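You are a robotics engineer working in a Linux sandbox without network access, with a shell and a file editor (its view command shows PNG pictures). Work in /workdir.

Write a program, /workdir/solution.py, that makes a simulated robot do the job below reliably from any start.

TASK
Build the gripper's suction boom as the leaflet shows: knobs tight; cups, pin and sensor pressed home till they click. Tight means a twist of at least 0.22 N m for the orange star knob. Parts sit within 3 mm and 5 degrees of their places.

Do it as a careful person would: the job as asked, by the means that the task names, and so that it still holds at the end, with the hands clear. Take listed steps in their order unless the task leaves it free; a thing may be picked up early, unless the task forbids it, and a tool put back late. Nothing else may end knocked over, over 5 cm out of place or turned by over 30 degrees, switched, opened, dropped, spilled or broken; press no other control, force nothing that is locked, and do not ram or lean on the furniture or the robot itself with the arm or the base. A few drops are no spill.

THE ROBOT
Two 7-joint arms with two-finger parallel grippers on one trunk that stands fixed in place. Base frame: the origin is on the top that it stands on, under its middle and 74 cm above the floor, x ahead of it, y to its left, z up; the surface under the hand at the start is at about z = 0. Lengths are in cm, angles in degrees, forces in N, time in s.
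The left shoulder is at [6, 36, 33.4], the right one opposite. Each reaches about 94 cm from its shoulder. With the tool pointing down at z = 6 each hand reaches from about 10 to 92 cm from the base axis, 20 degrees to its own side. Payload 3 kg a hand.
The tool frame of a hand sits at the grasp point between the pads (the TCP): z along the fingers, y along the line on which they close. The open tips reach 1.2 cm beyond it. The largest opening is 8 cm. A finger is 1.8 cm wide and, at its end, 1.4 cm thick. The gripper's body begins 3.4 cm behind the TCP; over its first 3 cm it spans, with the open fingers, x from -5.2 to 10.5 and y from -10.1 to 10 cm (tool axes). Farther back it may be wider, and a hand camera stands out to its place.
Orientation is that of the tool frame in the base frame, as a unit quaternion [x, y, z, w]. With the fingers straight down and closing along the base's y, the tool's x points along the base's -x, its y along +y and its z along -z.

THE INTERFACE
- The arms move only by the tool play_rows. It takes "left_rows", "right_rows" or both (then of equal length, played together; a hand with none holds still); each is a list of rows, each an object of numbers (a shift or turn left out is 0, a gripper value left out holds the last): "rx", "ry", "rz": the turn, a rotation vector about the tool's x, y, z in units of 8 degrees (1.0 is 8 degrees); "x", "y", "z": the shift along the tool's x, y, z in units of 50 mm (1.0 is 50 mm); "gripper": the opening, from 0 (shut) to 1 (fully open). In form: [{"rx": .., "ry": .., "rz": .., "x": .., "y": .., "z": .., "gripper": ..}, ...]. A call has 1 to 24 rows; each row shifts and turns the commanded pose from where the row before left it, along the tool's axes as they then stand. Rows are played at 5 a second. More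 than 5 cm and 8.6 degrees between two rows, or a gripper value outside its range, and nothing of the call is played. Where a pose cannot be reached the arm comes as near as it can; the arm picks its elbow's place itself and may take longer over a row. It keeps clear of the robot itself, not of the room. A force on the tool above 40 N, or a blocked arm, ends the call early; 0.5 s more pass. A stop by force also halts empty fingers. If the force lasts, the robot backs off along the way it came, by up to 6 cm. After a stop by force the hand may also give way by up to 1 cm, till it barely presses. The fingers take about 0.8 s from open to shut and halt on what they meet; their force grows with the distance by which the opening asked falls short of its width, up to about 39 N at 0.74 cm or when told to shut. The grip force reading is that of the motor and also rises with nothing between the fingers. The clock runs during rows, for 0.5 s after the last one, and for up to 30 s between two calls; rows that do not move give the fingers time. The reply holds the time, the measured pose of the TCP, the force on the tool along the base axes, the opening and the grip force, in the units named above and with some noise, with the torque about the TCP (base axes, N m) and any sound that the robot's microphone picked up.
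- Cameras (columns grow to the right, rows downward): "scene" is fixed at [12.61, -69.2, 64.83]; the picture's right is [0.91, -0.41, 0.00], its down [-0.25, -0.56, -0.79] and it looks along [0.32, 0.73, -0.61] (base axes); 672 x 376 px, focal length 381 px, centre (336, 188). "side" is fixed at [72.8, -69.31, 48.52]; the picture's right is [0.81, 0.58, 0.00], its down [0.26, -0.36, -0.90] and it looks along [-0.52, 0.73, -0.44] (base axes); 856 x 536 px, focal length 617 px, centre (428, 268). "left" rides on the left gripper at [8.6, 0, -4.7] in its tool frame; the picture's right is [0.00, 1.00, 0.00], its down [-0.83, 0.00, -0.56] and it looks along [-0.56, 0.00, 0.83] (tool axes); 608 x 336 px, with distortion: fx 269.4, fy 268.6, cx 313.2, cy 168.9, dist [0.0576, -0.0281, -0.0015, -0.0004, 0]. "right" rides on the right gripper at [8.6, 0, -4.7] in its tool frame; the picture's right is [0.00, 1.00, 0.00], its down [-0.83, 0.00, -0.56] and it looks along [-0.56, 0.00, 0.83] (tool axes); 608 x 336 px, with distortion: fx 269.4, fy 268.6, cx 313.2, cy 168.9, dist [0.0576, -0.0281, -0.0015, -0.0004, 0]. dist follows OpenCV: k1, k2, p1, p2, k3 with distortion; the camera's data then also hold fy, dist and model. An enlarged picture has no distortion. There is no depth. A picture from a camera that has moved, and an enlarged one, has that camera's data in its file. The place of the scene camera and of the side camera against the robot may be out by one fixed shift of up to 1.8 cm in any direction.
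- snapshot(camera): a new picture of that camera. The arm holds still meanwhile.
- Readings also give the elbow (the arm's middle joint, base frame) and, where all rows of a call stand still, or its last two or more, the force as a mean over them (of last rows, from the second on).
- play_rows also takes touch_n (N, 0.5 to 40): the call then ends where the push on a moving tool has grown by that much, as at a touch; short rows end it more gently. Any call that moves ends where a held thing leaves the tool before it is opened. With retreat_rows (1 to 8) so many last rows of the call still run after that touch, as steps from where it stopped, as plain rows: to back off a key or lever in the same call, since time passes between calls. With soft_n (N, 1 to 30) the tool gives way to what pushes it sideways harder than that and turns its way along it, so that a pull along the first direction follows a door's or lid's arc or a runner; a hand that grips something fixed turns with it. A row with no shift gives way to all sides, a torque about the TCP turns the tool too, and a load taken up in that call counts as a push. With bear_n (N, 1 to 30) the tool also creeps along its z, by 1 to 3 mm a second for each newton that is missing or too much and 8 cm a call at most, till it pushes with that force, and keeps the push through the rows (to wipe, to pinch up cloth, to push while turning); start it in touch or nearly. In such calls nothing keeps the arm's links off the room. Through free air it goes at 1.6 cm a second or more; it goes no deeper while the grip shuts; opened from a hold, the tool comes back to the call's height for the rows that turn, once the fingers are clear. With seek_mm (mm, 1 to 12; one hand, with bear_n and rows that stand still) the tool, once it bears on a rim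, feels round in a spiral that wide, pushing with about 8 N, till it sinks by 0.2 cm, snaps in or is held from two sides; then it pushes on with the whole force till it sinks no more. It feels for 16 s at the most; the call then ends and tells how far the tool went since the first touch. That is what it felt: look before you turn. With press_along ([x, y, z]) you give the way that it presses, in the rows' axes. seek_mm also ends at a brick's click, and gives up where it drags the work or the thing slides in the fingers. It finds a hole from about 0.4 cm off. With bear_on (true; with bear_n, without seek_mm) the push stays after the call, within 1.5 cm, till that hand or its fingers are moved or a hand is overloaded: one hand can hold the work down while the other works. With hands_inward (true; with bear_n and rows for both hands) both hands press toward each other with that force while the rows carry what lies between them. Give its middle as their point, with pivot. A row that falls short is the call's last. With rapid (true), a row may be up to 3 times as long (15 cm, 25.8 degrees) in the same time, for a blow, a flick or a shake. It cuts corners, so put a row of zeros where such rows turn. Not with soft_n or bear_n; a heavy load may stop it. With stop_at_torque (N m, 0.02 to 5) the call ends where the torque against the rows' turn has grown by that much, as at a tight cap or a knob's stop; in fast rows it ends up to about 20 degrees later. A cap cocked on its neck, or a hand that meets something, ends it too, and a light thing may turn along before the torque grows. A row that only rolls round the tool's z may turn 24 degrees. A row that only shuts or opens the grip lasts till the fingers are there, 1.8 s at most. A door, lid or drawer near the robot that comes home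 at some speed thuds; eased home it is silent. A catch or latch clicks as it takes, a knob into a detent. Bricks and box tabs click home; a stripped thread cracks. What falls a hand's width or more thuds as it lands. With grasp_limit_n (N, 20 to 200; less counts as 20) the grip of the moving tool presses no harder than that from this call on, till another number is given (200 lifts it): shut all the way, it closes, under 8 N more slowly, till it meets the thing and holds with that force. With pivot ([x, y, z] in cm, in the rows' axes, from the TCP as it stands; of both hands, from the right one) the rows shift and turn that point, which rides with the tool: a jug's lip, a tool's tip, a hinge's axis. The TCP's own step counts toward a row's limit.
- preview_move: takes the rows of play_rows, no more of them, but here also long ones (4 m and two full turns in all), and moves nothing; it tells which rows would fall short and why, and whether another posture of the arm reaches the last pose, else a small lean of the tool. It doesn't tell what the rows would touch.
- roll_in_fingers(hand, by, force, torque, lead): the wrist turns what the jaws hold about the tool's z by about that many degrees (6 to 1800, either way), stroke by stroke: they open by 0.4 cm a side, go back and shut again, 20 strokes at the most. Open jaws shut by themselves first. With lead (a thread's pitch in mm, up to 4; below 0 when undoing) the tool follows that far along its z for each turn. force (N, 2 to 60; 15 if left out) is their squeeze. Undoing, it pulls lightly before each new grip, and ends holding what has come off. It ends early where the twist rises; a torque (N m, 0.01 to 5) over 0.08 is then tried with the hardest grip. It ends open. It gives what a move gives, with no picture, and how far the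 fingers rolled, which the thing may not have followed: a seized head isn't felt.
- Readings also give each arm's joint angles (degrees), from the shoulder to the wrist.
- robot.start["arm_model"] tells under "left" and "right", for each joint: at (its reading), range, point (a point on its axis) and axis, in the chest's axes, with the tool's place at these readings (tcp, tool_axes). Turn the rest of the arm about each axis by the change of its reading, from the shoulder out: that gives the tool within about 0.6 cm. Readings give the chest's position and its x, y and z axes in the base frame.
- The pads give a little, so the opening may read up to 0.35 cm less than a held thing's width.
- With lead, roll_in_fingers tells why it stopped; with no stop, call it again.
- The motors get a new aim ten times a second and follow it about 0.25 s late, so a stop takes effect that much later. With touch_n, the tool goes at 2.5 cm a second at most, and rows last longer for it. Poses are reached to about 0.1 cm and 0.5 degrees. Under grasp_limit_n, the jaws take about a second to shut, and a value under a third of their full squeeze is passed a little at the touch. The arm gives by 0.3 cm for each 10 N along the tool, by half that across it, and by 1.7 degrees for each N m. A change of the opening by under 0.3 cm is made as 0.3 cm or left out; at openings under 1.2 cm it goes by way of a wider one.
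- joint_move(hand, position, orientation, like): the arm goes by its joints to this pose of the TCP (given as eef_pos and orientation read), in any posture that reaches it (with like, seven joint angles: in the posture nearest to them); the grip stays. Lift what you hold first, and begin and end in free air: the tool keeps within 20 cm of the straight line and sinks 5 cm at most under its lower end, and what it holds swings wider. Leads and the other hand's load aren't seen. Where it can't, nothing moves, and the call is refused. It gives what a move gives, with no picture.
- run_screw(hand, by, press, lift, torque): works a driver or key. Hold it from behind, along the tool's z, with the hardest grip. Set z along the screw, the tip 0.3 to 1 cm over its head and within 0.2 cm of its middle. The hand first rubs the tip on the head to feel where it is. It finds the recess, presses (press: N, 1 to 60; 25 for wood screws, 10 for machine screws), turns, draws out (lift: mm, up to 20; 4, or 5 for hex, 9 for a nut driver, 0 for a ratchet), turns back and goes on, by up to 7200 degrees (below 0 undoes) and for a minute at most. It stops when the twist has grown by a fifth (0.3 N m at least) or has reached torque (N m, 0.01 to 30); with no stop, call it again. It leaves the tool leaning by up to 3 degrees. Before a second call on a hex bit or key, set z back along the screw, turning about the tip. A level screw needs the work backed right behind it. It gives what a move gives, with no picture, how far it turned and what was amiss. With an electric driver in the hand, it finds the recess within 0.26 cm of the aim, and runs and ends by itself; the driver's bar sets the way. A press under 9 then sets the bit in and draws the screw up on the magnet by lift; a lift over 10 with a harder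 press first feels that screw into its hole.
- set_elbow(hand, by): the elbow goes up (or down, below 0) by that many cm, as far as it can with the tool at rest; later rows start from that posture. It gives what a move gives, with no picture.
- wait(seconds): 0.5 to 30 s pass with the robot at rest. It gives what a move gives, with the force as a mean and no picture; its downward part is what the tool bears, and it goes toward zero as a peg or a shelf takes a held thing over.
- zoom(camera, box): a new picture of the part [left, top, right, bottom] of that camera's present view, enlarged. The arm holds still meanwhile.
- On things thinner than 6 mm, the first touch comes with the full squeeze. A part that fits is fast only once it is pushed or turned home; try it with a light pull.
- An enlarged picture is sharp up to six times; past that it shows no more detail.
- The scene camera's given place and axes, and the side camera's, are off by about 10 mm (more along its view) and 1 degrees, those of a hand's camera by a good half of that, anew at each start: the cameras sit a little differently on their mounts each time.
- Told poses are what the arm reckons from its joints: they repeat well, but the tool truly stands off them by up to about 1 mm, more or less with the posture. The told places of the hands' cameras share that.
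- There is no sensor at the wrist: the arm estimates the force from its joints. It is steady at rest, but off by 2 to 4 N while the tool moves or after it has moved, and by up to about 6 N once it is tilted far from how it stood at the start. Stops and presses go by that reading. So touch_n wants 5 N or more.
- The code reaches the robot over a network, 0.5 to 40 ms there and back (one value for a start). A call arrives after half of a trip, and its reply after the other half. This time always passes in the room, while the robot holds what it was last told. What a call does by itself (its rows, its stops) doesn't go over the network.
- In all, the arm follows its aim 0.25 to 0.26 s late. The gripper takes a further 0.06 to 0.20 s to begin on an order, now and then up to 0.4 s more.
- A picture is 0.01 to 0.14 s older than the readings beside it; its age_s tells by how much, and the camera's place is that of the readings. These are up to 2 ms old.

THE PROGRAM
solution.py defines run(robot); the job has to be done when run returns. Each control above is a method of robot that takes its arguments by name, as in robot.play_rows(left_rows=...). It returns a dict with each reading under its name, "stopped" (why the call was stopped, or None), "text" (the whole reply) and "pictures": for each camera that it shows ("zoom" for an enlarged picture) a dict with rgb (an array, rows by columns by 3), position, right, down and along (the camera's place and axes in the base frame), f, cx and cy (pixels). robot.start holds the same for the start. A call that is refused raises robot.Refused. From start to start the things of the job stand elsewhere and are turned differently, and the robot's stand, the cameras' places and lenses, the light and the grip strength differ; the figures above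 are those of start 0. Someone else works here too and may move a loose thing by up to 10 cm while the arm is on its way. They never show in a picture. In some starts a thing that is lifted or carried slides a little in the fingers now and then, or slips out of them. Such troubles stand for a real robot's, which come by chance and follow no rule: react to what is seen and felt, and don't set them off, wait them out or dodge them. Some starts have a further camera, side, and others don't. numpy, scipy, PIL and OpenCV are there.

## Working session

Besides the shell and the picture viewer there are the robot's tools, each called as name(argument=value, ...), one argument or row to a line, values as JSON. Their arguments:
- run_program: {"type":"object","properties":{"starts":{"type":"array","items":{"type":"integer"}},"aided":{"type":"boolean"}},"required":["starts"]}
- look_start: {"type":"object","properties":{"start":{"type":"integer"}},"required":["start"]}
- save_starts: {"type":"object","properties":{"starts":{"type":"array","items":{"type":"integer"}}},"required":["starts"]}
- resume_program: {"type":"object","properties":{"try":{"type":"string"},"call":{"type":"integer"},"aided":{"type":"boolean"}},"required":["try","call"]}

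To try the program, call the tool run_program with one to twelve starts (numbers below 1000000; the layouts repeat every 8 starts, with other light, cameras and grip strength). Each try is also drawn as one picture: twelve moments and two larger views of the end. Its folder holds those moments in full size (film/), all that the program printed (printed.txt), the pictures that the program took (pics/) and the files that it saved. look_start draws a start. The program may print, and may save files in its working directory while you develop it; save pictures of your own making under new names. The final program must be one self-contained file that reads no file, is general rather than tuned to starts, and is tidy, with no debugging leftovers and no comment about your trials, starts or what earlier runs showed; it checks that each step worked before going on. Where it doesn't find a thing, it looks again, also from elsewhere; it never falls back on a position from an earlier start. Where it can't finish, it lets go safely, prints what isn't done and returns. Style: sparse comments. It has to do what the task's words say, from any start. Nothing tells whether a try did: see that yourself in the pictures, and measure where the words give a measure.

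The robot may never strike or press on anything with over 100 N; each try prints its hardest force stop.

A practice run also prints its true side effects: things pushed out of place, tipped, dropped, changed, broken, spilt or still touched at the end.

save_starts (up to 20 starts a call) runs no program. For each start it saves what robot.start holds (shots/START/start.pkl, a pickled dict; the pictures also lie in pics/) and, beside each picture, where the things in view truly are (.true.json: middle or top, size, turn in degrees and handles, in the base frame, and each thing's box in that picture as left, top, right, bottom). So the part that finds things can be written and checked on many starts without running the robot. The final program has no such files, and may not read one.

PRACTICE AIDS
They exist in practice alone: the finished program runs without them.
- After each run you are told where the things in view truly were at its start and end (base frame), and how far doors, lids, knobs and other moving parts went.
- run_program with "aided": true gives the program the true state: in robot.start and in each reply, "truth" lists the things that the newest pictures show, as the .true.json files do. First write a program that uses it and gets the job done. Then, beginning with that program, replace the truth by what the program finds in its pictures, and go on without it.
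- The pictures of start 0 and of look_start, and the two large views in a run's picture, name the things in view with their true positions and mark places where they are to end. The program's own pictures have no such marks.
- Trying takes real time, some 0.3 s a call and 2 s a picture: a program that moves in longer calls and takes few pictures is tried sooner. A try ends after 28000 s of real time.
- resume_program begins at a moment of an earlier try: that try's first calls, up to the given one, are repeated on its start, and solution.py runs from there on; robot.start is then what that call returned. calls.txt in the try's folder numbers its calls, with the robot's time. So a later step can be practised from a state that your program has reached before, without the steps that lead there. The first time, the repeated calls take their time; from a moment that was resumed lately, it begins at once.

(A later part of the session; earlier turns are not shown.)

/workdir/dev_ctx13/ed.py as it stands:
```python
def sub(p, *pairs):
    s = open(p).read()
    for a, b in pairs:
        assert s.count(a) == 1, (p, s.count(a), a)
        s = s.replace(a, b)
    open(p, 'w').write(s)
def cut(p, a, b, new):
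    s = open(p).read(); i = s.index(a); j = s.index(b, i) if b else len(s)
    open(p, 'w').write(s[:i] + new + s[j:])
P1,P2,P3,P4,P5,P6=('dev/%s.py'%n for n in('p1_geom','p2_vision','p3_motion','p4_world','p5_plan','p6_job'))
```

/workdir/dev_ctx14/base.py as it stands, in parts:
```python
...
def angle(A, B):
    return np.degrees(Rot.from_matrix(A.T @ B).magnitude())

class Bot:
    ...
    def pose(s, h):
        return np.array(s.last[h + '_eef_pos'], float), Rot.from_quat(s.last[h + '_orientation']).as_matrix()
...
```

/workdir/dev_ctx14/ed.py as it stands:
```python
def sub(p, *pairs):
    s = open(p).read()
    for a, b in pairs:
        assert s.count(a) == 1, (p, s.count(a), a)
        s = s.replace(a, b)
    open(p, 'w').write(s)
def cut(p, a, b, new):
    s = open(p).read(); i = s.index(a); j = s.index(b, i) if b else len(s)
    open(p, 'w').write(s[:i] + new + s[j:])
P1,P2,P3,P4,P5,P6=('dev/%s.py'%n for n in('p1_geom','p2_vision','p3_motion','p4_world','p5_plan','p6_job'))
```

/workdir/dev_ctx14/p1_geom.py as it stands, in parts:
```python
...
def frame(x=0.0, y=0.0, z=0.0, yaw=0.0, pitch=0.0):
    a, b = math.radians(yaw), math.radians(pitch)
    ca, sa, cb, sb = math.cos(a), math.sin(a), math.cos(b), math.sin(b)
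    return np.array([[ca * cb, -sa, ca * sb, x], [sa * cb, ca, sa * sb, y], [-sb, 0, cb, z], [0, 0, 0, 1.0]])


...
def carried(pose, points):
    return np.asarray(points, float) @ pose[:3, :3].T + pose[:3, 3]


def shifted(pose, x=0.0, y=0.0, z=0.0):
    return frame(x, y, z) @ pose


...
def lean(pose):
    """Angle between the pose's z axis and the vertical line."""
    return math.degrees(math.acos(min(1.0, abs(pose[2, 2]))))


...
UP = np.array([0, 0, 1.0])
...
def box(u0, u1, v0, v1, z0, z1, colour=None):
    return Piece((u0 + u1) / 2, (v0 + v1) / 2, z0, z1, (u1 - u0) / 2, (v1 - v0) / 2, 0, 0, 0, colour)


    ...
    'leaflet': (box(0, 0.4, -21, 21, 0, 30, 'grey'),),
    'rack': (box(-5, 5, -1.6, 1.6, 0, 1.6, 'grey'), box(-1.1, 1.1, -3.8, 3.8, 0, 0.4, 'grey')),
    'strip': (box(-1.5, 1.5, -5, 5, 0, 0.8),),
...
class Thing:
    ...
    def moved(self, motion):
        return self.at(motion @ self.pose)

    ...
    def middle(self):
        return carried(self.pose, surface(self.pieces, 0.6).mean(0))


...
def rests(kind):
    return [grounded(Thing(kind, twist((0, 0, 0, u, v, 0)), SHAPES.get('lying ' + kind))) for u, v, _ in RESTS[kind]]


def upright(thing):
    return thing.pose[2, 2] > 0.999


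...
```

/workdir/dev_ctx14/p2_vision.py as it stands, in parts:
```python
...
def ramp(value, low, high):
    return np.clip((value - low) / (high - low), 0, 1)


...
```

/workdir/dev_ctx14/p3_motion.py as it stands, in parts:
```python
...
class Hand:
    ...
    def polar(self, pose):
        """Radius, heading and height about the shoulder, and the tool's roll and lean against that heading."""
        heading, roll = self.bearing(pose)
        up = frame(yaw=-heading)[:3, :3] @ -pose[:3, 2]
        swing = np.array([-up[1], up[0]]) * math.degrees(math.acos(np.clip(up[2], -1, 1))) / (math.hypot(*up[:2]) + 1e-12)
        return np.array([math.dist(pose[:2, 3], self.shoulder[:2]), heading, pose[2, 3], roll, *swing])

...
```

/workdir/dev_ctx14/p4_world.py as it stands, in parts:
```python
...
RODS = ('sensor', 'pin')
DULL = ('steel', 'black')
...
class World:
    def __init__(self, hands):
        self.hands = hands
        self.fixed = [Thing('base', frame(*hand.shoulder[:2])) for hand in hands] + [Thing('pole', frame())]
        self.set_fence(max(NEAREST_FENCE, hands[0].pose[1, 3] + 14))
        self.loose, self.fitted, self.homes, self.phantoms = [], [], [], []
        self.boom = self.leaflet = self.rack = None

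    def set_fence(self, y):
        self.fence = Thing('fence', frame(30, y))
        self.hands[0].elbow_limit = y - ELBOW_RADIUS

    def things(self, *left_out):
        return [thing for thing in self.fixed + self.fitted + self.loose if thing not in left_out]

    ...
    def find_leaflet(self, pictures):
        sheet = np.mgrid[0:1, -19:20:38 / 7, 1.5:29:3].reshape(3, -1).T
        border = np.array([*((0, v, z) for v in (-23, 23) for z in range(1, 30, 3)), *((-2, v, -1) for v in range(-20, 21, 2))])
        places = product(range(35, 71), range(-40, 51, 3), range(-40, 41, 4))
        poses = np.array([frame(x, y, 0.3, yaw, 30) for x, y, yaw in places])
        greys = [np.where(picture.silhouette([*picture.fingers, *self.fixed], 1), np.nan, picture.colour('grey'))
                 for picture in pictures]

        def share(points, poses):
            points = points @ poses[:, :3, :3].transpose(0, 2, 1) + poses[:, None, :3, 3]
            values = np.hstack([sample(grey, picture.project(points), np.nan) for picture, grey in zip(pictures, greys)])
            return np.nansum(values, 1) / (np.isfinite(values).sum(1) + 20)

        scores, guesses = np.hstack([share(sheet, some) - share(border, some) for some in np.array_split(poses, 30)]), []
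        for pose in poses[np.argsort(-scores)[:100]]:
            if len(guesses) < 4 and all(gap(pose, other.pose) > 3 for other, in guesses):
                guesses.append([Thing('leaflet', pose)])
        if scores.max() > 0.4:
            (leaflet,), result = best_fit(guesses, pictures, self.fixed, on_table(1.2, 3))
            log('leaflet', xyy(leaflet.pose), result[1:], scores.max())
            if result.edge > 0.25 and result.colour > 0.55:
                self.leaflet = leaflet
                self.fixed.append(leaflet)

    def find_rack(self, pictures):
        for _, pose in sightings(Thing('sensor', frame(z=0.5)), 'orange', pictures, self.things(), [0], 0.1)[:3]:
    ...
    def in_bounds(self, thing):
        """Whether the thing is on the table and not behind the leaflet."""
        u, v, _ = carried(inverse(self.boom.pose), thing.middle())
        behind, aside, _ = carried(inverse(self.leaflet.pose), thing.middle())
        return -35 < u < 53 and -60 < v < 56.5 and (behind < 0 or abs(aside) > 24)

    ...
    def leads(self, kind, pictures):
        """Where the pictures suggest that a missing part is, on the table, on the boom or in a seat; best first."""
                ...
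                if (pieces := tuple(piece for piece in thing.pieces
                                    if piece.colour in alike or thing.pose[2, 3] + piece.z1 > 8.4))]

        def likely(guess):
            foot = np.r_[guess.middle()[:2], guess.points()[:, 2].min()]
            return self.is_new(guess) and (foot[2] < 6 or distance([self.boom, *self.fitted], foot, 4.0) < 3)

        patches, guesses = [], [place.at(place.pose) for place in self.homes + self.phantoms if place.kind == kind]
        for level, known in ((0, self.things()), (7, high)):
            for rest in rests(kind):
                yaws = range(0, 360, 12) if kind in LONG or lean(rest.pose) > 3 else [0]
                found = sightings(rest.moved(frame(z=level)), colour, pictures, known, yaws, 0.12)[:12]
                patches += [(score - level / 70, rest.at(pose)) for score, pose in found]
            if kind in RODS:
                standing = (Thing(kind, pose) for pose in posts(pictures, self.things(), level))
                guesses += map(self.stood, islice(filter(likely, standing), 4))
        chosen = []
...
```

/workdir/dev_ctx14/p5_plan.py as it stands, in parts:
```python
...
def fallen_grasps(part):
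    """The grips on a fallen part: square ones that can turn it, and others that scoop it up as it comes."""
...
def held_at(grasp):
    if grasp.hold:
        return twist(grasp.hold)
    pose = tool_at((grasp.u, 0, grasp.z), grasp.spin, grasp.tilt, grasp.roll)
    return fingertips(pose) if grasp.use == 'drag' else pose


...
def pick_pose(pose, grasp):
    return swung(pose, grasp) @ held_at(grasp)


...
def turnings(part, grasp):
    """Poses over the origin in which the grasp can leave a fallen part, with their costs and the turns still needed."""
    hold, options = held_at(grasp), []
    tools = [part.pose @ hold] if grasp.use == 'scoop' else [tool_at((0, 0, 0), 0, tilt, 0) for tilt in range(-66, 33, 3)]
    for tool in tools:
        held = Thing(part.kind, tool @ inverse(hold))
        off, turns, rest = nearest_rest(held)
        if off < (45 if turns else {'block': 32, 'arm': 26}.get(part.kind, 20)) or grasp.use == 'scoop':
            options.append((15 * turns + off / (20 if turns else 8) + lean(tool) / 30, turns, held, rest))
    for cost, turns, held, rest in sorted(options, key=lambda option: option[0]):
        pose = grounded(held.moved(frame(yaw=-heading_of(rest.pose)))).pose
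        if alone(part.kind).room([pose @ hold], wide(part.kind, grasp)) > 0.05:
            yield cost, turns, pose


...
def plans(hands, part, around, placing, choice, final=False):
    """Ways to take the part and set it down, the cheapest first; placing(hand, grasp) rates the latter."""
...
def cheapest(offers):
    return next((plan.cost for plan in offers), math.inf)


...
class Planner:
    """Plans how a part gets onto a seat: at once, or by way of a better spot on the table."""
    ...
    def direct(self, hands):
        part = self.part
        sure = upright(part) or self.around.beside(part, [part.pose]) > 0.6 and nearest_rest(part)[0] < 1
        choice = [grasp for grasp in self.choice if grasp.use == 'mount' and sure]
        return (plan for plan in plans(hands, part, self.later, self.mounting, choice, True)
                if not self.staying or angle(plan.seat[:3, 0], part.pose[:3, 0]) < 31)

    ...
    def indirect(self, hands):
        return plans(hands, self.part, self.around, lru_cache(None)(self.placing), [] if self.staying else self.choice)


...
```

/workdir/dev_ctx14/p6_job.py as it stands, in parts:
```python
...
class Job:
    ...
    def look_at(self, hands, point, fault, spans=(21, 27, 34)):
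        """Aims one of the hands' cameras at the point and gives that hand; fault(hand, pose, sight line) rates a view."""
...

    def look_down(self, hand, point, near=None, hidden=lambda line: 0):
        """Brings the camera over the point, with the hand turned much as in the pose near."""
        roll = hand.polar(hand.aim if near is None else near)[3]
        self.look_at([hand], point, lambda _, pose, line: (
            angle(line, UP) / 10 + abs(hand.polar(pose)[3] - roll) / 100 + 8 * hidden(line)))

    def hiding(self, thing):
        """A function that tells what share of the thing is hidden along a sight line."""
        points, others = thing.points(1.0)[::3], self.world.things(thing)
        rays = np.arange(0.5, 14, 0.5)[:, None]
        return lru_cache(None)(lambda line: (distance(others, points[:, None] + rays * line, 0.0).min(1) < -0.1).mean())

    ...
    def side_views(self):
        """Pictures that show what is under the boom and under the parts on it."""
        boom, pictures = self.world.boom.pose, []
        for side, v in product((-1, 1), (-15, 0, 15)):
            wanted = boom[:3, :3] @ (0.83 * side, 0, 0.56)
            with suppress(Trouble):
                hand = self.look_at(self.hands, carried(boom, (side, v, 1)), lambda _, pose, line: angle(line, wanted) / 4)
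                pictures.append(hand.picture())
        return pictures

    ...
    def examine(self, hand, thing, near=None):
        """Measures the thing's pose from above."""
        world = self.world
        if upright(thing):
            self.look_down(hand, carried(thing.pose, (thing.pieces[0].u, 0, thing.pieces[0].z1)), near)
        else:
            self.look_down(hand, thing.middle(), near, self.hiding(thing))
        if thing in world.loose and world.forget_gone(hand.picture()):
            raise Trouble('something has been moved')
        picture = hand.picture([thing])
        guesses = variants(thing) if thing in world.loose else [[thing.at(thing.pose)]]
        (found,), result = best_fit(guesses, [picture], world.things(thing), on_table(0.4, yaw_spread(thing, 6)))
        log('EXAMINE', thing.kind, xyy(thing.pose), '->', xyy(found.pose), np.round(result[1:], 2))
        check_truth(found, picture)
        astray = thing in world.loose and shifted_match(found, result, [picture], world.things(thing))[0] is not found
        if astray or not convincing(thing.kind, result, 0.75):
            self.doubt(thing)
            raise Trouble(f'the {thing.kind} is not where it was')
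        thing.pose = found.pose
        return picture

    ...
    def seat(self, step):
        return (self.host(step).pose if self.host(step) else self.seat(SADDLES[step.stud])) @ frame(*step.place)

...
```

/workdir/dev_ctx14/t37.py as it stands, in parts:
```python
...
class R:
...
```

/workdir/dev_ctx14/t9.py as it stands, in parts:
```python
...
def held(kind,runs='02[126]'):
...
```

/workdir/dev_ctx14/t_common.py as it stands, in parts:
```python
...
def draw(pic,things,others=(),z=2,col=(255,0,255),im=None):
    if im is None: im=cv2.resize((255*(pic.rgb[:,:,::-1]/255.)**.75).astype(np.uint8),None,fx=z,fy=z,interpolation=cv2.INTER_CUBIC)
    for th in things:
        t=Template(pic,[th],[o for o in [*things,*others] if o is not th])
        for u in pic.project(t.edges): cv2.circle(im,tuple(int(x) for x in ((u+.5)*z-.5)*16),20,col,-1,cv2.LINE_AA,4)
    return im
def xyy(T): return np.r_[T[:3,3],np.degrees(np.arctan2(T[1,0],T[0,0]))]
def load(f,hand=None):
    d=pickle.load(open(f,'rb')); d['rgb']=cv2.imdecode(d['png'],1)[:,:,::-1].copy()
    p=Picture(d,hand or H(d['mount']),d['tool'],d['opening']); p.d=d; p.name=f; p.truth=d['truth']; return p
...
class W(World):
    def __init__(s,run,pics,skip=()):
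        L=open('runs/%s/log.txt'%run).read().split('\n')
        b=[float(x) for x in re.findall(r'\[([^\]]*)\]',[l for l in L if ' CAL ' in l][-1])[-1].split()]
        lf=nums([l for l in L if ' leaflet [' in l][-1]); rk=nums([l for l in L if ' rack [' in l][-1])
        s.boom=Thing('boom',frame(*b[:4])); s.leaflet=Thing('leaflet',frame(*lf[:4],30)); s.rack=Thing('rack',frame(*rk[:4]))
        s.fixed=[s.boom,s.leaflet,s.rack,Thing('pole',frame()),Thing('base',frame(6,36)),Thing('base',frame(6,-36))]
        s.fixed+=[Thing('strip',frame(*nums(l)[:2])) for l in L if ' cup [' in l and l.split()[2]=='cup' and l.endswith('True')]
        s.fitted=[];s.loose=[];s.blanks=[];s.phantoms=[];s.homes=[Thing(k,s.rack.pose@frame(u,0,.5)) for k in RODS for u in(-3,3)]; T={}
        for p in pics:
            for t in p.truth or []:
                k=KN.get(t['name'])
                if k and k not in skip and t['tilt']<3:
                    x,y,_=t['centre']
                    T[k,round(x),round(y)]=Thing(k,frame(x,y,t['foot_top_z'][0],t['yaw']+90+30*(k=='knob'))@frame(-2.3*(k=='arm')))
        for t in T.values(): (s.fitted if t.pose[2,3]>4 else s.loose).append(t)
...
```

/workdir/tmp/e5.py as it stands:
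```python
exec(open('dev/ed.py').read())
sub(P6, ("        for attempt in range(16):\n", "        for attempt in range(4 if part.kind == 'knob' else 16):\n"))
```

```bash
cd /workdir && cat dev/t37.py; grep -l Planner dev/t*.py; cat dev/t38.py | head -50; sed -n 275,318p dev/p5_plan.py; cat dev/x10.py dev/x15.py
```

```text
exec(open('dev/t_common.py').read()); exec(open('dev/p5_plan.py').read())
def dump(x): return ''
def unplain(v):
    if isinstance(v,tuple) and len(v)==4 and v[0]=='T': return Thing(v[1],v[2],tuple(Piece(*q) for q in v[3]))
    return [unplain(w) for w in v] if isinstance(v,list) else v
class R:
    Refused=Exception
    start=pickle.load(open(sorted(glob.glob('shots/*/start.pkl'))[0],'rb'))
    def preview_move(s,**k): return {'text':''}
def get(f):
    side,start,goal,load,things,opening=unplain(pickle.load(open(f,'rb')))
    h=Hand(R(),side); h.aim=start; h.load=load; h.reply=dict(h.reply); h.reply[side+'_opening']=opening
    fence=[t for t in things if t.kind=='fence'][0]
    if side=='left': h.elbow_limit=fence.pose[1,3]-9
    return h,start,goal,Obstacles(things),opening
if __name__=='__main__':
  for f in sys.argv[1:]:
    h,start,goal,around,opening=get(f)
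    print(f,h.side,h.load and h.load.kind)
    for n,p in (('start',start),('goal',goal)): print(n,xyy(p),h.polar(p),h.strain(p),h.room(around,[p],opening),h.wrist(p),math.dist(h.wrist(p),h.neighbour),math.dist(h.wrist(p),h.shoulder))
    for z in (2,4,6,10,15,20,30,40): p=shifted(start,z=z); print(z,h.strain(p),h.room(around,[p],opening),math.dist(h.wrist(p),h.neighbour),math.dist(h.wrist(p),h.shoulder))
    t=time.time(); r=route(h,goal,around,opening); print('route',r and len(r),time.time()-t)
    if r is None:
        q=np.array([60,20,0,110,0,65,0.]) if h.side=='right' else np.array([0,20,0,110,0,65,0.])
        for k in range(12): q=h.posture(q,start)
        for k in range(3):
            h.reply[h.side+'_joint angles']=q; t=time.time(); e=easier_posture(h,around); print(q,e and (e[0],xyy(e[1])),time.time()-t)
            if not e: break
            q,h.aim=e; r=route(h,goal,around,opening); print('route',r and len(r))
dev/t7.py
__name__='x'
exec(open('dev/t37.py').read())
h=Hand(R(),'right'); print(h.model['range'].T)
for r,z,sy in ((30,5,0),(40,5,0),(44,8,-22),(44,24,-22),(60,5,0),(60,5,-30),(75,10,-40),(25,10,20),(36,15,-34),(30,62,0),(50,15,-34)):
    p=h.from_polar(r,0,z,0,0,sy); q=np.array([0,0,0,110,0,65,0.])
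    for k in range(12): q=h.posture(q,p)
    w=h.wrist(p); f=h.forearm(w)
    print(r,z,sy,q.round(),'err %.1f'%gap(h.linkage(q)[0],p),'fore %.0f'%lean(f),'fore+sy %.0f'%(lean(f)+sy),'strain %.1f'%h.strain(p))
            if len(chosen) < count and all(math.dist(grid[k], place) > spacing for _, place in chosen):
                chosen.append((costs[k], grid[k]))
        return chosen

    @cached_property
    def spots(self):
        """Frames on the table for the part as it is wanted, and the cost of getting there and on to the seat."""
        part, result = self.part, []
        ready = rests(part.kind)[0].pose if part.kind in RODS else frame()
        for (cost, place), turn in product(self.places, range(0, 360, 30)):
            if turn == 0 or part.kind in LONG:
                onward = self.onward(frame(*place, turn) @ ready, math.inf if upright(part) else 25.0)
            result.append((cost + onward, frame(*place, turn)))
        return sorted(result, key=lambda spot: spot[0])

    @cached_property
    def stopovers(self):
        """Frames on the table for the part as it lies, and the cost of getting there and of turning it then."""
        lying = grounded(self.part.moved(frame(yaw=-heading_of(self.part.pose))))
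        turning = [grasp for grasp in self.choice if grasp.use == 'carry'
                   and any(turns < nearest_rest(lying)[1] for _, turns, _ in self.turnings(grasp))]
        spots = [(cost, frame(*place, turn)) for (cost, place), turn in product(self.places, range(0, 360, 30))]
        return [(cost + min(14, cheapest(plans(self.hands, lying.moved(spot), self.around, anywhere, turning))), spot)
                for cost, spot in spots]

    @cached_property
    def slides(self):
        """Poses to which the part can be dragged, and the cost of getting there and on to the seat."""
        part, result = self.part, []
        least = min(0.4, self.around.beside(part, [part.pose])) - 0.1
        for length, heading in product((1.5, 3, 4.5, 6, 8), range(0, 360, 20)):
            goal = shifted(part.pose, *carried(frame(yaw=heading_of(part.pose) + heading), (length, 0, 0)))
            if self.around.beside(part, between(part.pose, goal, 0.7)) >= least:
                result.append((length / 8 + self.onward(goal, 5.0), goal))
        return sorted(result, key=lambda spot: spot[0])

    def goals(self, grasp):
        if grasp.use == 'drag':
            return self.slides
        if not grasp.hold:
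            return [] if self.part.kind in RODS else self.spots
        return sorted(((cost + more, spot @ pose) for more, turns, pose in self.turnings(grasp)
                       for cost, spot in (self.stopovers if turns and self.part.kind not in RODS else self.spots)),
                      key=lambda goal: goal[0])

# drop harness: lets go 1..7 s after a lift
class Drop:
    due = None; rng = None; chance = {}; count = 0
_getattr = Spy.__getattr__
def _ga(s, name):
    f = _getattr(s, name)
    if name != 'play_rows': return f
    def g(**k):
        side = 'left' if 'left_rows' in k else 'right'; rows = k[side + '_rows']
        if any(r.get('gripper', 0) > 0 for r in rows): Drop.due = None
        if Drop.due is None or 'touch_n' in k or 'bear_n' in k: return f(**k)
        n = max(0, int(Drop.due / 0.2))
        if n >= len(rows):
            Drop.due -= 0.2 * len(rows) + 0.7; return f(**k)
        Drop.due = None; rows = [dict(r) for r in rows[:n + 1]]
        rows[-1]['gripper'] = min(1, s.op[side] / 8 + 0.12); Drop.count += 1
        f(**{side + '_rows': rows + [{}]}); r = dict(f(**{side + '_rows': [{'gripper': 0}, {}]}))
        log('FORCED DROP', r[side + '_eef_pos']); r['stopped'] = 'the held thing left the tool'
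        return r
    return g
Spy.__getattr__ = _ga
_note = Job.note_hold
def note_hold(self, plan):
    _note(self, plan); SPY[0].op = {plan.hand.side: plan.hand.opening}
    if Drop.rng is None: Drop.rng = np.random.default_rng(int(abs(self.hands[0].told_mount[0, 3] + self.hands[0].mount[0, 3]) * 1e4))
    if Drop.rng.random() < Drop.chance(plan.part.kind): Drop.due = Drop.rng.uniform(0.8, 6.5)
Job.note_hold = note_hold
Drop.chance = staticmethod(lambda kind: 0.16 if Drop.count < 4 else 0)

# knob troubles: 1 left on its thread, 2 left loose on the stud, 3 and 4 aimed off
_survey = Job.survey
def survey(self):
    _survey(self)
    self.steps = [s for s in STEPS if s.kind in ('arm', 'block', 'knob')]
Job.survey = survey
SEEN = Counter()
_mount, _screw, _thread, _insert = Job.mount, Job.screw_down, Job.start_thread, Job.insert
def mount(self, plan, step):
    SEEN[step] += 1; Job.case = step.stud if step.kind == 'knob' and SEEN[step] == 1 else 0
    try: _mount(self, plan, step)
    finally: Job.case = 0
def screw_down(self, plan):
    if Job.case in (1, 2): raise Trouble('forced')
    return _screw(self, plan)
def start_thread(plan, h=None):
    return True if Job.case == 2 else _thread(plan, h)
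def insert(self, plan, fasten=None):
    if Job.case in (3, 4): plan = plan._replace(seat=shifted(plan.seat, *carried(frame(yaw=np.random.uniform(0, 360)), (0.2, 0, 0))))
    return _insert(self, plan, fasten)
Job.case = 0; Job.mount = mount; Job.screw_down = screw_down; Job.start_thread = staticmethod(start_thread); Job.insert = insert
```

```bash
cd /workdir && cat dev/p2_vision.py
```

```text
# ---------------------------------------------------------------- pictures

HUES = {'red': (-3, 11), 'orange': (22, 12), 'yellow': (56, 22), 'blue': (222, 26)}
RAY_STEPS = np.r_[np.geomspace(0.006, 0.3, 28), np.linspace(0.32, 0.9, 30)]


def ramp(value, low, high):
    return np.clip((value - low) / (high - low), 0, 1)


class Picture:
    """An undistorted picture of a hand camera with its colour and edge maps."""

    def __init__(self, data, hand, tool, opening):
        self.rgb, self.f = data['rgb'], data['f']
        self.centre = np.array([data['cx'], data['cy']], float)
        self.size = np.array(self.rgb.shape[1::-1])
        self.hand, self.tool = hand, tool
        self.fingers = fingers(tool, opening)

    @property
    def camera(self):
        return self.tool @ self.hand.mount

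    def project(self, points, camera=None):
        local = carried(inverse(self.camera if camera is None else camera), points)
        return local[..., :2] / np.maximum(local[..., 2:], 0.1) * self.f + self.centre

    def on_level(self, pixels, z):
        eye = self.camera
        rays = np.c_[(np.atleast_2d(pixels) - self.centre) / self.f, np.ones(len(np.atleast_2d(pixels)))] @ eye[:3, :3].T
        return eye[:3, 3] + rays * (z - eye[2, 3]) / np.minimum(rays[:, 2:], -0.05)

    def shows(self, points, things):
        """Which of the points lie in the picture with none of the things in front."""
        pixels = self.project(points)
        seen = ((pixels > 3) & (pixels < self.size - 4)).all(1)
        rays = points[seen, None] + (self.camera[:3, 3] - points[seen, None]) * RAY_STEPS[:, None]
        seen[seen] = distance([*self.fingers, *things], rays, 0.0).min(1, initial=0) > -0.02
        return seen

    @lru_cache(24)
    def colour(self, name, blur=0):
        """How surely each pixel has that colour, from 0 to 1."""
        if blur:
            return cv2.GaussianBlur(self.colour(name), (0, 0), blur)
        rgb = cv2.GaussianBlur(self.rgb.astype(np.float32), (0, 0), 0.9)
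        hue, saturation, bright = cv2.split(cv2.cvtColor(rgb, cv2.COLOR_RGB2HSV))
        if name in HUES:
            middle, half = HUES[name]
            vivid = ramp(saturation, 0.5, 0.62) if name == 'blue' else ramp(saturation, 0.28, 0.45)
            return ramp(np.abs(wrap(hue - middle)), half + 4, half - 4) * ramp(bright, 20, 40) * vivid
        red, green, blue = cv2.split(np.log(rgb + 12))
        dull = ramp(green - (red + blue) / 2, 0.17, 0.09) * ramp(saturation * bright, 85, 55) * ramp(red - blue, 0.6, 0.4)
        return dull * {'black': 0.6 + 0.4 * ramp(bright, 150, 100), 'grey': ramp(bright, 35, 70), 'steel': 1}[name]

    @lru_cache(9)
    def slopes(self, blur):
        """Colour gradients, scaled so that every clear edge peaks at about 1."""
        smooth = cv2.GaussianBlur(np.sqrt(self.rgb.astype(np.float32) + 4), (0, 0), blur)
        gx, gy = (cv2.Sobel(smooth, -1, k, 1 - k, scale=(blur + 0.6) / 8) for k in (1, 0))
        peak = cv2.dilate(np.sqrt((gx ** 2 + gy ** 2).sum(2)), np.ones((2 * blur + 7, 2 * blur + 7)))
        gain = 1 / np.sqrt(cv2.blur(peak, (3, 3)) ** 2 + 0.5 ** 2)[..., None]
        return gx * gain, gy * gain

    def silhouette(self, things, grow):
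        mask = np.zeros(self.rgb.shape[:2], np.uint8)
        for thing in things:
            for piece in thing.pieces:
                points = carried(thing.pose, skin(piece, 1.0))
                points = points[carried(inverse(self.camera), points)[:, 2] > 1]
                if len(points):
                    cv2.fillConvexPoly(mask, cv2.convexHull(self.project(points).round().astype(np.int32)), 1)
        return cv2.dilate(mask, np.ones((2 * grow + 1, 2 * grow + 1), np.uint8)) > 0


def sample(image, pixels, beyond=0.0):
    return cv2.remap(image, pixels.astype(np.float32), None, cv2.INTER_LINEAR, borderValue=beyond)


def edges_of(thing, eye, spacing):
    """Points and directions of the thing's edges and of its outline as seen from eye."""
    if thing.marks:
        return carried(thing.pose, thing.marks[0]), thing.marks[1] @ thing.pose[:3, :3].T
    eye = carried(inverse(thing.pose), eye)
    points, directions = [], []
    for piece in thing.pieces:
        for z in {piece.z0, piece.z1}:
            ring, along = rim(piece, z, spacing)
            for other in thing.pieces:
                if piece.hu and other.hu and other.colour == piece.colour and other is not piece:
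                    apart = piece_distance(other, ring) > 0.01
                    ring, along = ring[apart], along[apart]
            points.append(ring)
            directions.append(along)
        height = piece.z1 - piece.z0
        if height and not piece.lobes:
            if piece.hu:
                feet = tops = [(a * piece.hu, b * piece.hv) for a in (-1, 1) for b in (-1, 1)]
            else:
                u, v = eye[0] - piece.u, eye[1] - piece.v
                cosine = (piece.r0 + (piece.r1 - piece.r0) * (eye[2] - piece.z0) / height) / (math.hypot(u, v) + 1e-6)
                angles = [math.atan2(v, u) + s * math.acos(cosine) for s in (-1, 1)] if abs(cosine) < 1 else []
                feet, tops = ([(r * math.cos(a), r * math.sin(a)) for a in angles] for r in (piece.r0, piece.r1))
            count = math.ceil(height / spacing)
            for foot, top in zip(feet, tops):
                foot, top = np.r_[foot, piece.z0], np.r_[top, piece.z1]
                points.append(foot + (piece.u, piece.v, 0) + np.outer(np.arange(count) + 0.5, top - foot) / count)
                directions.append(np.tile(top - foot, (count, 1)))
    directions = np.vstack(directions) @ thing.pose[:3, :3].T
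    return carried(thing.pose, np.vstack(points)), directions / np.linalg.norm(directions, axis=1, keepdims=True)


def marked(thing, picture):
    """The thing with the edges that the picture shows on it in place of those of its shape."""
    points = np.vstack([thing.points(0.06), edges_of(thing, picture.camera[:3, 3], 0.03)[0]])
    points = points[np.random.default_rng(0).permutation(len(points))[:30000]]
    gx, gy = (sample(slope, picture.project(points)[None])[0] for slope in picture.slopes(1))
    xx, xy, yy = (gx * gx).sum(1), (gx * gy).sum(1), (gy * gy).sum(1)
    strong = np.flatnonzero(np.hypot(xx - yy, 2 * xy) > 0.5)
    strong = strong[picture.shows(points[strong], [thing])][:400]
    angles = np.arctan2(2 * xy, xx - yy)[strong] / 2
    along = np.c_[-np.sin(angles), np.cos(angles)] @ picture.camera[:3, :2].T
    return Thing(thing.kind, thing.pose, marks=(carried(inverse(thing.pose), points[strong]), along @ thing.pose[:3, :3]))


@lru_cache(None)
def paint(pieces, spacing):
    """For each colour, points just under the surface of the pieces that have it."""
    result = {}
    for piece in pieces:
        if piece.colour and piece.z1 > piece.z0:
            inset = min(0.15, (piece.z1 - piece.z0) / 3)
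            core = piece._replace(z0=piece.z0 + inset, z1=piece.z1 - inset, **{
                name: getattr(piece, name) - inset for name in ('hu', 'hv', 'r0', 'r1') if getattr(piece, name)})
            points = skin(core, spacing)
            for mark in pieces:
                if mark.z1 == mark.z0:
                    points = points[piece_distance(mark._replace(z0=-9, z1=99), points) > 0.05]
            result.setdefault(piece.colour, []).append(points)
    return {colour: np.vstack(points) for colour, points in result.items()}


class Template:
    """The edges and colours that a picture should show of some things."""

    def __init__(self, picture, things, others):
        self.picture = picture
        everything = [*things, *others]
        spacing = round(0.08 * math.sqrt(extent(things)), 2)
        points, directions = map(np.vstack, zip(*(edges_of(t, picture.camera[:3, 3], spacing) for t in things)))
        seen = picture.shows(points, everything)
        self.edges, self.directions = points[seen], directions[seen]
        self.colours, self.count, self.grain = [], 0, 2.5 * spacing
        for thing in things:
            for colour, points in paint(thing.pieces, self.grain).items():
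                points = carried(thing.pose, points)
                rest = tuple(piece for piece in thing.pieces if piece.colour != colour and piece.z1 > piece.z0)
                cover = [t for t in everything if t is not thing] + ([Thing('', thing.pose, rest)] if rest else [])
                points = points[picture.shows(points, cover)]
                if len(points):
                    self.colours.append((colour, points))
                    self.count += len(points)
        self.length = len(self.edges) * spacing
        self.scale = picture.f / np.linalg.norm(things[0].middle() - picture.camera[:3, 3])

    def match(self, motions, blur):
        """For each motion of the things, the shares of edge and of colour that the picture bears out."""
        picture = self.picture
        poses = (inverse(picture.camera) @ motions).astype(np.float32)

        def pixels(points):
            local = points.astype(np.float32) @ poses[:, :3, :3].transpose(0, 2, 1) + poses[:, None, :3, 3]
            return local[..., :2] / np.maximum(local[..., 2:], 0.1) * np.float32(picture.f) + np.float32(picture.centre)

        at = pixels(self.edges)
        along = pixels(self.edges + 0.1 * self.directions) - at
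        along /= np.linalg.norm(along, axis=2, keepdims=True) + 1e-6
        gx, gy = (sample(slope, at) for slope in picture.slopes(blur))
        across = np.linalg.norm(gx * along[..., 1:] - gy * along[..., :1], axis=2)
        strength = np.maximum(across - np.linalg.norm(gx * along[..., :1] + gy * along[..., 1:], axis=2), 0)
        edge = (strength ** 1.5).mean(1)
        if not self.count:
            return edge, edge * 0 + 1
        return edge, sum(sample(picture.colour(c, blur), pixels(p)).sum(1) for c, p in self.colours) / self.count


Fit = namedtuple('Fit', 'motion edge colour length')


def fit(things, pictures, others, spread, pivot=None, rounds=10, tries=250):
    """Finds the rigid motion of the things, within spread about the pivot, that matches the pictures best."""
    pivot = frame(*things[0].middle()) if pivot is None else pivot
    spread = np.array(spread, float)
    free = np.flatnonzero(spread)
    lever = spread * np.repeat([1, math.radians(extent(things) / 3)], 3)
    rng = np.random.default_rng(0)

    def motions(draws):
        deltas = np.zeros((len(draws), 6))
        deltas[:, free] = draws * spread[free]
        result = np.tile(np.eye(4), (len(draws), 1, 1))
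        result[:, :3, :3] = Rotation.from_rotvec(deltas[:, 3:], degrees=True).as_matrix()
        result[:, :3, 3] = deltas[:, :3]
        return pivot @ result @ inverse(pivot)

    mean, cover = np.zeros(len(free)), np.eye(len(free))
    for step in range(rounds):
        if step in (0, rounds // 2):
            start = motions(mean[None])[0]
            moved = [thing.at(start @ thing.pose) for thing in things]
            templates = [Template(picture, moved, others) for picture in pictures]
            templates = [t for t in templates if len(t.edges) > 8]
            if not templates:
                return Fit(start, 0.0, 0.0, 0.0)
            weights = np.array([t.length for t in templates]) / sum(t.length for t in templates)
        draws = rng.multivariate_normal(mean, cover, tries * (2 if step == 0 else 1))
        draws[0] = mean
        trial = motions(draws) @ inverse(start)
        wander = (np.sqrt(np.diag(cover)) * lever[free]).max() * min(1.0, 2.5 - 2.5 * (step + 1) / rounds)
        score = -0.004 * (draws ** 2).sum(1)
        for template, weight in zip(templates, weights):
            blur = min((1, 2, 4, 8), key=lambda b: abs(b - 0.35 * wander * template.scale))
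            edge, colour = template.match(trial, blur)
            score += weight * (edge + (0.6 if step < rounds // 2 else 0.2) * colour)
        best = draws[np.argsort(-score)[:tries // 10]]
        cover = 0.25 * cover + 0.9 * np.cov(best.T).reshape(cover.shape) + 0.3 * np.outer(*[best.mean(0) - mean] * 2)
        mean = best.mean(0)
    motion = motions(mean[None])
    edge, colour = weights @ np.array([t.match(motion @ inverse(start), 1) for t in templates])[..., 0]
    return Fit(motion[0], float(edge), float(colour), sum(t.length for t in templates))


GRID = 0.4
XS, YS = np.arange(4, 80, GRID), np.arange(-66, 74, GRID)


def ground_map(pictures, images, known, heights):
    """The mean of the pictures' images over each place of the table at these heights, leaving out the known things."""
    cells = np.stack(np.meshgrid(XS, YS, heights, indexing='ij'), -1).reshape(len(XS), -1, 3)
    total, count = np.zeros((2, *cells.shape[:2]), np.float32)
    for picture, image in zip(pictures, images):
        pixels = picture.project(cells)
        valid = sample(1 - picture.silhouette([*picture.fingers, *known], 1).astype(np.float32), pixels)
        valid *= ((pixels > 0) & (pixels < picture.size - 1)).all(2)
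        total += valid * sample(image, pixels)
        count += valid
    total, count = (sums.reshape(len(XS), len(YS), -1).sum(2) for sums in (total, count))
    return total / np.maximum(count, len(heights) / 2)


def peaks_of(scores, least):
    peaks = np.argwhere((scores >= cv2.dilate(scores, np.ones((7, 7)))) & (scores > least))
    return sorted(peaks, key=lambda peak: -scores[tuple(peak)])


def sightings(thing, colour, pictures, known, yaws, least):
    """Poses on the table where the pictures, less the known things, have a patch of the thing's colour and form."""
    points = carried(thing.pose, paint(thing.pieces, GRID / 2)[colour])
    share = ground_map(pictures, [picture.colour(colour) for picture in pictures], known, [np.percentile(points[:, 2], 75)])
    half = math.ceil(np.abs(points[:, :2]).max() * 1.2 / GRID) + 5
    scores = []
    for yaw in yaws:
        body = np.zeros((2 * half + 1, 2 * half + 1), np.float32)
        body[tuple(np.round(carried(frame(yaw=yaw), points)[:, :2] / GRID).astype(int).T + half)] = 1
        halo = cv2.dilate(body, np.ones((7, 7))) - cv2.dilate(body, np.ones((3, 3)))
        scores.append(cv2.filter2D(share, -1, body / body.sum() - 0.8 * halo / halo.sum(), borderType=cv2.BORDER_CONSTANT))
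    best, turn = np.max(scores, 0), np.argmax(scores, 0)
    return [(float(best[i, j]), frame(XS[i], YS[j], 0, yaws[turn[i, j]]) @ thing.pose) for i, j in peaks_of(best, least)]


def posts(pictures, known, level):
    """Poses at that level where something slim stands, of whatever colour."""
    def streaks(picture):
        rgb = np.ascontiguousarray(picture.rgb)
        contrast = np.abs(np.log((rgb + 12.0) / (cv2.medianBlur(rgb, 25) + 12.0))).max(2)
        return cv2.GaussianBlur(ramp(contrast, 0.15, 0.45).astype(np.float32), (0, 0), 2)

    share = ground_map(pictures, map(streaks, pictures), known, level + np.linspace(1.3, 8.3, 6))
    share -= cv2.blur(share, (15, 15))
    poses = (frame(XS[i], YS[j], level) for i, j in peaks_of(share, 0.1))
    return (pose for pose in poses if distance(known, pose[:3, 3] + np.outer(range(3, 10), UP)).min() > 0.6)


def stands_out(thing, colour, pictures, others):
    """Whether the thing's colour sets it off from the free ground round it."""
    body, ring, area = [], [], 0
    for picture in pictures:
        free = ~picture.silhouette([*picture.fingers, *others], 2)
        scale = picture.f / math.dist(thing.middle(), picture.camera[:3, 3])
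        own, near, far = (picture.silhouette([thing], int(width * scale)) for width in (0, 0.4, 1))
        body.extend(picture.colour(colour)[own & free])
        ring.extend(picture.colour(colour)[far & ~near & free])
        area += own.sum()
    return sum(body) - 2 * len(body) * np.mean(ring or 1) > 0.12 * area


def dark_spots(picture, width):
    """Middles of the dark round spots that are about width pixels wide."""
    grey = cv2.GaussianBlur(picture.rgb.astype(np.float32).mean(2), (0, 0), 0.7)
    size = int(1.2 * width) * 2 + 1
    ground = cv2.morphologyEx(grey, cv2.MORPH_CLOSE, cv2.getStructuringElement(cv2.MORPH_ELLIPSE, (size, size)))
    _, _, stats, middles = cv2.connectedComponentsWithStats((grey < 0.55 * ground).astype(np.uint8))
    left, top, wide, high, area = stats.T
    good = (area > 0.3 * width ** 2) & (area < 1.6 * width ** 2) & (area > 0.66 * wide * high)
    good &= (left > 1) & (top > 1) & (left + wide < picture.size[0] - 1) & (top + high < picture.size[1] - 1)
    return middles[good]
```

```bash
cd /workdir && grep -n "^def cheapest" dev/p5_plan.py && sed -n '/^def cheapest/,/def freedom/p' dev/p5_plan.py; sed -n '/more, seat = placing/,/^def cheapest/p' dev/p5_plan.py; cat dev/t7.py | head -40
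```

```text
224:def cheapest(offers):
def cheapest(offers):
    return next((plan.cost for plan in offers), math.inf)


def on_stud(part, seat):
    return part.kind == 'knob' and seat[2, 3] > 5 and gap(part.pose, seat) < 1.5


class Planner:
    """Plans how a part gets onto a seat: at once, or by way of a better spot on the table."""

    def __init__(self, hands, world, part, seat, later=None):
        self.hands, self.boom, self.part = hands, world.boom, part
        self.around = world.around(part)
        self.later = later or self.around
        self.choice = grasps(part.kind) if upright(part) else fallen_grasps(part)
        self.staying = on_stud(part, seat)
        self.mounting = lru_cache(None)(lambda hand, grasp: place_cost(hand, part.kind, grasp, seat, self.later))
        self.turnings = lru_cache(None)(lambda grasp: list(islice(turnings(part, grasp), 2)))

    def direct(self, hands):
        part = self.part
        sure = upright(part) or self.around.beside(part, [part.pose]) > 0.6 and nearest_rest(part)[0] < 1
        choice = [grasp for grasp in self.choice if grasp.use == 'mount' and sure]
        return (plan for plan in plans(hands, part, self.later, self.mounting, choice, True)
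                if not self.staying or angle(plan.seat[:3, 0], part.pose[:3, 0]) < 31)

    def onward(self, pose, detour=math.inf):
        """The cost of getting the part from the pose to the seat, with a further detour at that cost if need be."""
        def placing(hand, grasp):
            cost, seat = self.mounting(hand, grasp)
            return min(cost, detour), seat

        return DETOUR + cheapest(plans(self.hands, self.part.at(pose), self.later, placing, final_grasps(self.part.kind)))

    def freedom(self, places):
            more, seat = placing(hand, alike)
            if more < math.inf:
                plan = Plan(cost + extra + more, hand, part, grasp, way, seat @ frame(yaw=alike.spin - grasp.spin), final)
                heapq.heappush(queue, (plan.cost, k, hand, grasp, plan))


def cheapest(offers):
import sys
sys.argv,args=['x','0'],sys.argv[1:]
exec(open('dev/sim.py').read().split("if __name__")[0])
n=int(args[0])
j=Sim(R(0)); j.v=0; j.parts,j.leaf=(truth(n),json.load(open('tmp/leaf.json'))[n]) if n<8 else random_layout(n)
j.survey(); W=j.world; b=W.boom
for t,v,y in zip([t for t in W.loose if t.kind=='arm'],(STUDS[0],*STUDS[2:]),(0,180,0)): W.loose.remove(t); t.pose=b.pose@frame(0,v,5.2,y); W.fitted.append(t)
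B=[t for t in W.loose if t.kind=='block'][0]
P=Planner(j.hands,W,B,b.pose@frame(0,STUDS[1],5.2))
t=time.time(); S=P.slides; print(len(S),time.time()-t)
for c,g in S[:10]: print(round(c,1),xyy(g))
for yaw in (30,45,60,75,-30,-45,-60,-75):
    g=frame(B.pose[0,3]+float(args[1]),b.pose[1,3]-31.7,0,yaw); pl=next(plans(j.hands,B.at(g),P.later,lambda h,gr:(0,np.eye(4)),[q for q in P.final if not q.skew]),NO_PLAN)
    print(yaw,round(P.around.spare(B.pieces,[g],False),2),round(P.onward(g,5.),1),round(pl.cost,1),pl.hand and pl.hand.side,pl.grasp)
for h in j.hands:
    for g in grasps('block'):
        if g.use=='drag' and g.spin in(60,90,120):
            p=pick_pose(B.pose,g); print(h.side[0],g.spin,g.tilt,'%.1f %.1f %.1f'%(h.strain(p),P.around.room([p],2.5),pick_cost(h,B,g,P.around)[0]),end=' | ')
    print()
```

```bash
cd /workdir && python - <<'EOF'
exec(open('dev/ed.py').read())
sub(P1,("""    'rack': (box(-5""","""    'plate': (box(0, 19.7, -21, 21, 0, 0.3),),
    'ribs': (box(5, 18.4, -12.8, 12.8, 0.3, 7), box(9, 16, -12.8, 12.8, 7, 14)),
    'rack': (box(-5"""))
sub(P4,("""                self.leaflet = leaflet
                self.fixed.append(leaflet)
""","""                self.leaflet = leaflet
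                self.plate = Thing('plate', shifted(leaflet.pose, z=-0.3) @ frame(pitch=-30))
                self.fixed += [leaflet, self.plate, Thing('ribs', self.plate.pose)]
"""),
("self.boom = self.leaflet = self.rack = None","self.boom = self.leaflet = self.plate = self.rack = None"),
('''is on the table and not behind the leaflet."""''','''is on the table and not behind the middle of the leaflet."""'''),
("return -35 < u < 53 and -60 < v < 56.5 and (behind < 0 or abs(aside) > 24)","return -35 < u < 46 and -60 < v < 56.5 and (behind < 0 or abs(aside) > 14)"),
("for level, known in ((0, self.things()), (7, high)):","for level, known in ((0, self.things(None if colour in DULL else self.plate)), (7, high)):"))
sub(P5,("""        return plans(hands, self.part, self.around, lru_cache(None)(self.placing), [] if self.staying else self.choice)
""",'''        """Plans that move the part; for a standing one, grips are made up only where none of the usual ones will do."""
        part, placing, plan = self.part, lru_cache(None)(self.placing), None
        for plan in plans(hands, part, self.around, placing, [] if self.staying else self.choice):
            yield plan
        if not (plan or self.staying or part.kind in RODS) and upright(part):
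            yield from plans(hands, part, self.around, placing, fallen_grasps(part))
'''),
("""            options.append((15 * turns + off / (20 if turns else 8) + lean(tool) / 30, turns, held, rest))
""","""            falls_back = ramp(angle(held.pose[:3, 2], UP), 106, 124) * (part.kind == 'knob' and turns == 2)
            options.append((15 * (turns + falls_back) + off / (20 if turns else 8) + lean(tool) / 30, turns, held, rest))
"""))
sub(P6,('''        """Pictures that show what is under the boom and under the parts on it."""
        boom, pictures = self.world.boom.pose, []
        for side, v in product((-1, 1), (-15, 0, 15)):
            wanted = boom[:3, :3] @ (0.83 * side, 0, 0.56)
            with suppress(Trouble):
                hand = self.look_at(self.hands, carried(boom, (side, v, 1)), lambda _, pose, line: angle(line, wanted) / 4)
''','''        """Pictures that show what is under the boom, under the parts on it and under the leaflet's ends."""
        views, pictures = [(self.world.boom, (side, v, 1), (side, 0)) for side, v in product((-1, 1), (-15, 0, 15))], []
        for thing, point, outward in views + [(self.world.plate, (10, 19 * side, 1), (0, side)) for side in (1, -1)]:
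            wanted = thing.pose[:3, :3] @ (*np.multiply(outward, 0.83), 0.56)
            with suppress(Trouble):
                hand = self.look_at(self.hands, carried(thing.pose, point), lambda _, pose, line: angle(line, wanted) / 4)
'''),
("""        if upright(thing):
            self.look_down(hand, carried(thing.pose, (thing.pieces[0].u, 0, thing.pieces[0].z1)), near)
        else:
            self.look_down(hand, thing.middle(), near, self.hiding(thing))
""","""        point = carried(thing.pose, (thing.pieces[0].u, 0, thing.pieces[0].z1)) if upright(thing) else thing.middle()
        self.look_down(hand, point, near, self.hiding(thing) if thing in world.loose else None)
"""),
("def look_down(self, hand, point, near=None, hidden=lambda line: 0):","def look_down(self, hand, point, near=None, hidden=None):"),
("abs(hand.polar(pose)[3] - roll) / 100 + 8 * hidden(line)))","abs(hand.polar(pose)[3] - roll) / 100 + (8 * hidden(line) if hidden else 0)))"))
EOF
python - <<'EOF'
import re
s=open('/workdir/dev/t_common.py').read()
s=s.replace("Thing('base',frame(6,-36))]\n","Thing('base',frame(6,-36))]\n        s.plate=Thing('plate',frame(lf[0],lf[1],0,lf[3])); s.fixed+=[s.plate,Thing('ribs',s.plate.pose)]\n")
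open('/workdir/dev/t_common.py','w').write(s)
EOF
cat > dev/t44.py <<'EOF'
__name__='x'
exec(open('dev/t37.py').read())
run='050_start93'
p=load('runs/%s/p0664.pkl'%run)
w=W(run,[]); hands=[Hand(R(),'left'),Hand(R(),'right')]; w.hands=hands; w.set_fence(57)
for k,x,y in (('spring',39.2,21),('spring',45.6,18.6),('spring',32.1,34.8),('knob',41.5,12.4),('knob',42.1,29.2)): w.loose.append(Thing(k,frame(x,y)))
w.fitted=[Thing('arm',w.boom.pose@frame(0,16.5,5.2))]
print([g.middle() for g in w.leads('arm',[p])])
arm=Thing('arm',frame(58.1,21.4,0.25,169+90)@frame(-2.3))
cv2.imwrite('tmp/v.png',draw(p,[arm,w.plate,w.leaflet],[],2))
w.loose.append(arm)
t=time.time()
P=Planner(hands,w,arm,w.boom.pose@frame(0,-16.5,5.2))
print(cheapest(P.direct(hands)))
for pl in islice(P.indirect(hands),4): print(round(pl.cost,1),pl.hand.side,pl.grasp.use,pl.grasp.width,np.round(pl.grasp.hold or 0,1),pl.way,xyy(pl.seat),lean(pl.seat),time.time()-t)
kn=rests('knob')[3].moved(frame(55,-36,0,20)); w.loose.append(kn)
P=Planner(hands,w,kn,w.boom.pose@frame(0,-16.5,8.2)); t=time.time()
for pl in islice(P.indirect(hands),4): print(round(pl.cost,1),pl.hand.side,pl.grasp.use,pl.grasp.width,np.round(pl.grasp.hold or 0,1),pl.way,xyy(pl.seat),angle(pl.seat[:3,2],UP),lean(pick_pose(kn.pose,pl.grasp)),lean(pl.seat@held_at(pl.grasp)),time.time()-t)
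EOF
python dev/t44.py
```

```text
LEADS arm [(0.36, [60.2, 24.3, 1.8], 90), (0.29, [59.8, 24.9, 1.8], 90)]
[array([60.203, 24.301,  1.8  ]), array([59.836, 24.926,  1.8  ])]
inf
11.5 left carry 3.6000000000000085 [ -1.7   0.    3.3  -0.  162.    0. ] [0.191 0.982 0.08 ] [  43.043   -7.188    0.147 -120.   ] 2.9999999999998015 2.8429055213928223
13.4 left carry 3.6000000000000085 [ -1.7   0.    2.8  -0.  162.    0. ] [0.191 0.982 0.08 ] [  43.043   -7.188    0.147 -120.   ] 2.9999999999998015 2.844576120376587
14.1 left scoop 4.840059874676609 [ -1.5   0.3   2.4  42.1 156.9  -6.7] [0.656 0.755 0.08 ] [ 41.99   -7.027   0.    -90.   ] 0.0 2.844784736633301
14.3 left scoop 4.840059874676605 [ -1.5  -0.3   2.4 -42.1 156.9   6.7] [-0.326  0.946  0.08 ] [  42.982   -7.293    0.    -120.   ] 8.537736462515939e-07 2.8449227809906006
38.7 right carry 1.7740529621196544 [  0.    0.   -0.7  22.9 -17.5 103.1] [0. 0. 1.] [  56.611  -36.098    2.256 -145.521] 107.0 25.000000000000036 48.00000000000001 10.870861053466797
38.8 right carry 1.7763901706613368 [   0.    -0.    -0.7   75.5    9.9 -148.2] [0. 0. 1.] [ 55.353 -36.109   2.208 105.993] 105.00000000000001 54.0 21.000000000000053 10.871229410171509
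38.8 right carry 1.7760979635200407 [   0.    -0.    -0.7   69.1   18.5 -135.6] [0. 0. 1.] [ 55.353 -36.109   2.086 125.854] 104.99999999999999 54.00000000000002 21.000000000000053 10.871392011642456
38.8 right carry 1.7740529621196544 [   0.    -0.    -0.7  -22.9  -17.5 -103.1] [0. 0. 1.] [ 56.611 -36.098   2.256  25.521] 107.00000000000001 25.000000000000018 48.00000000000001 10.87153434753418
```

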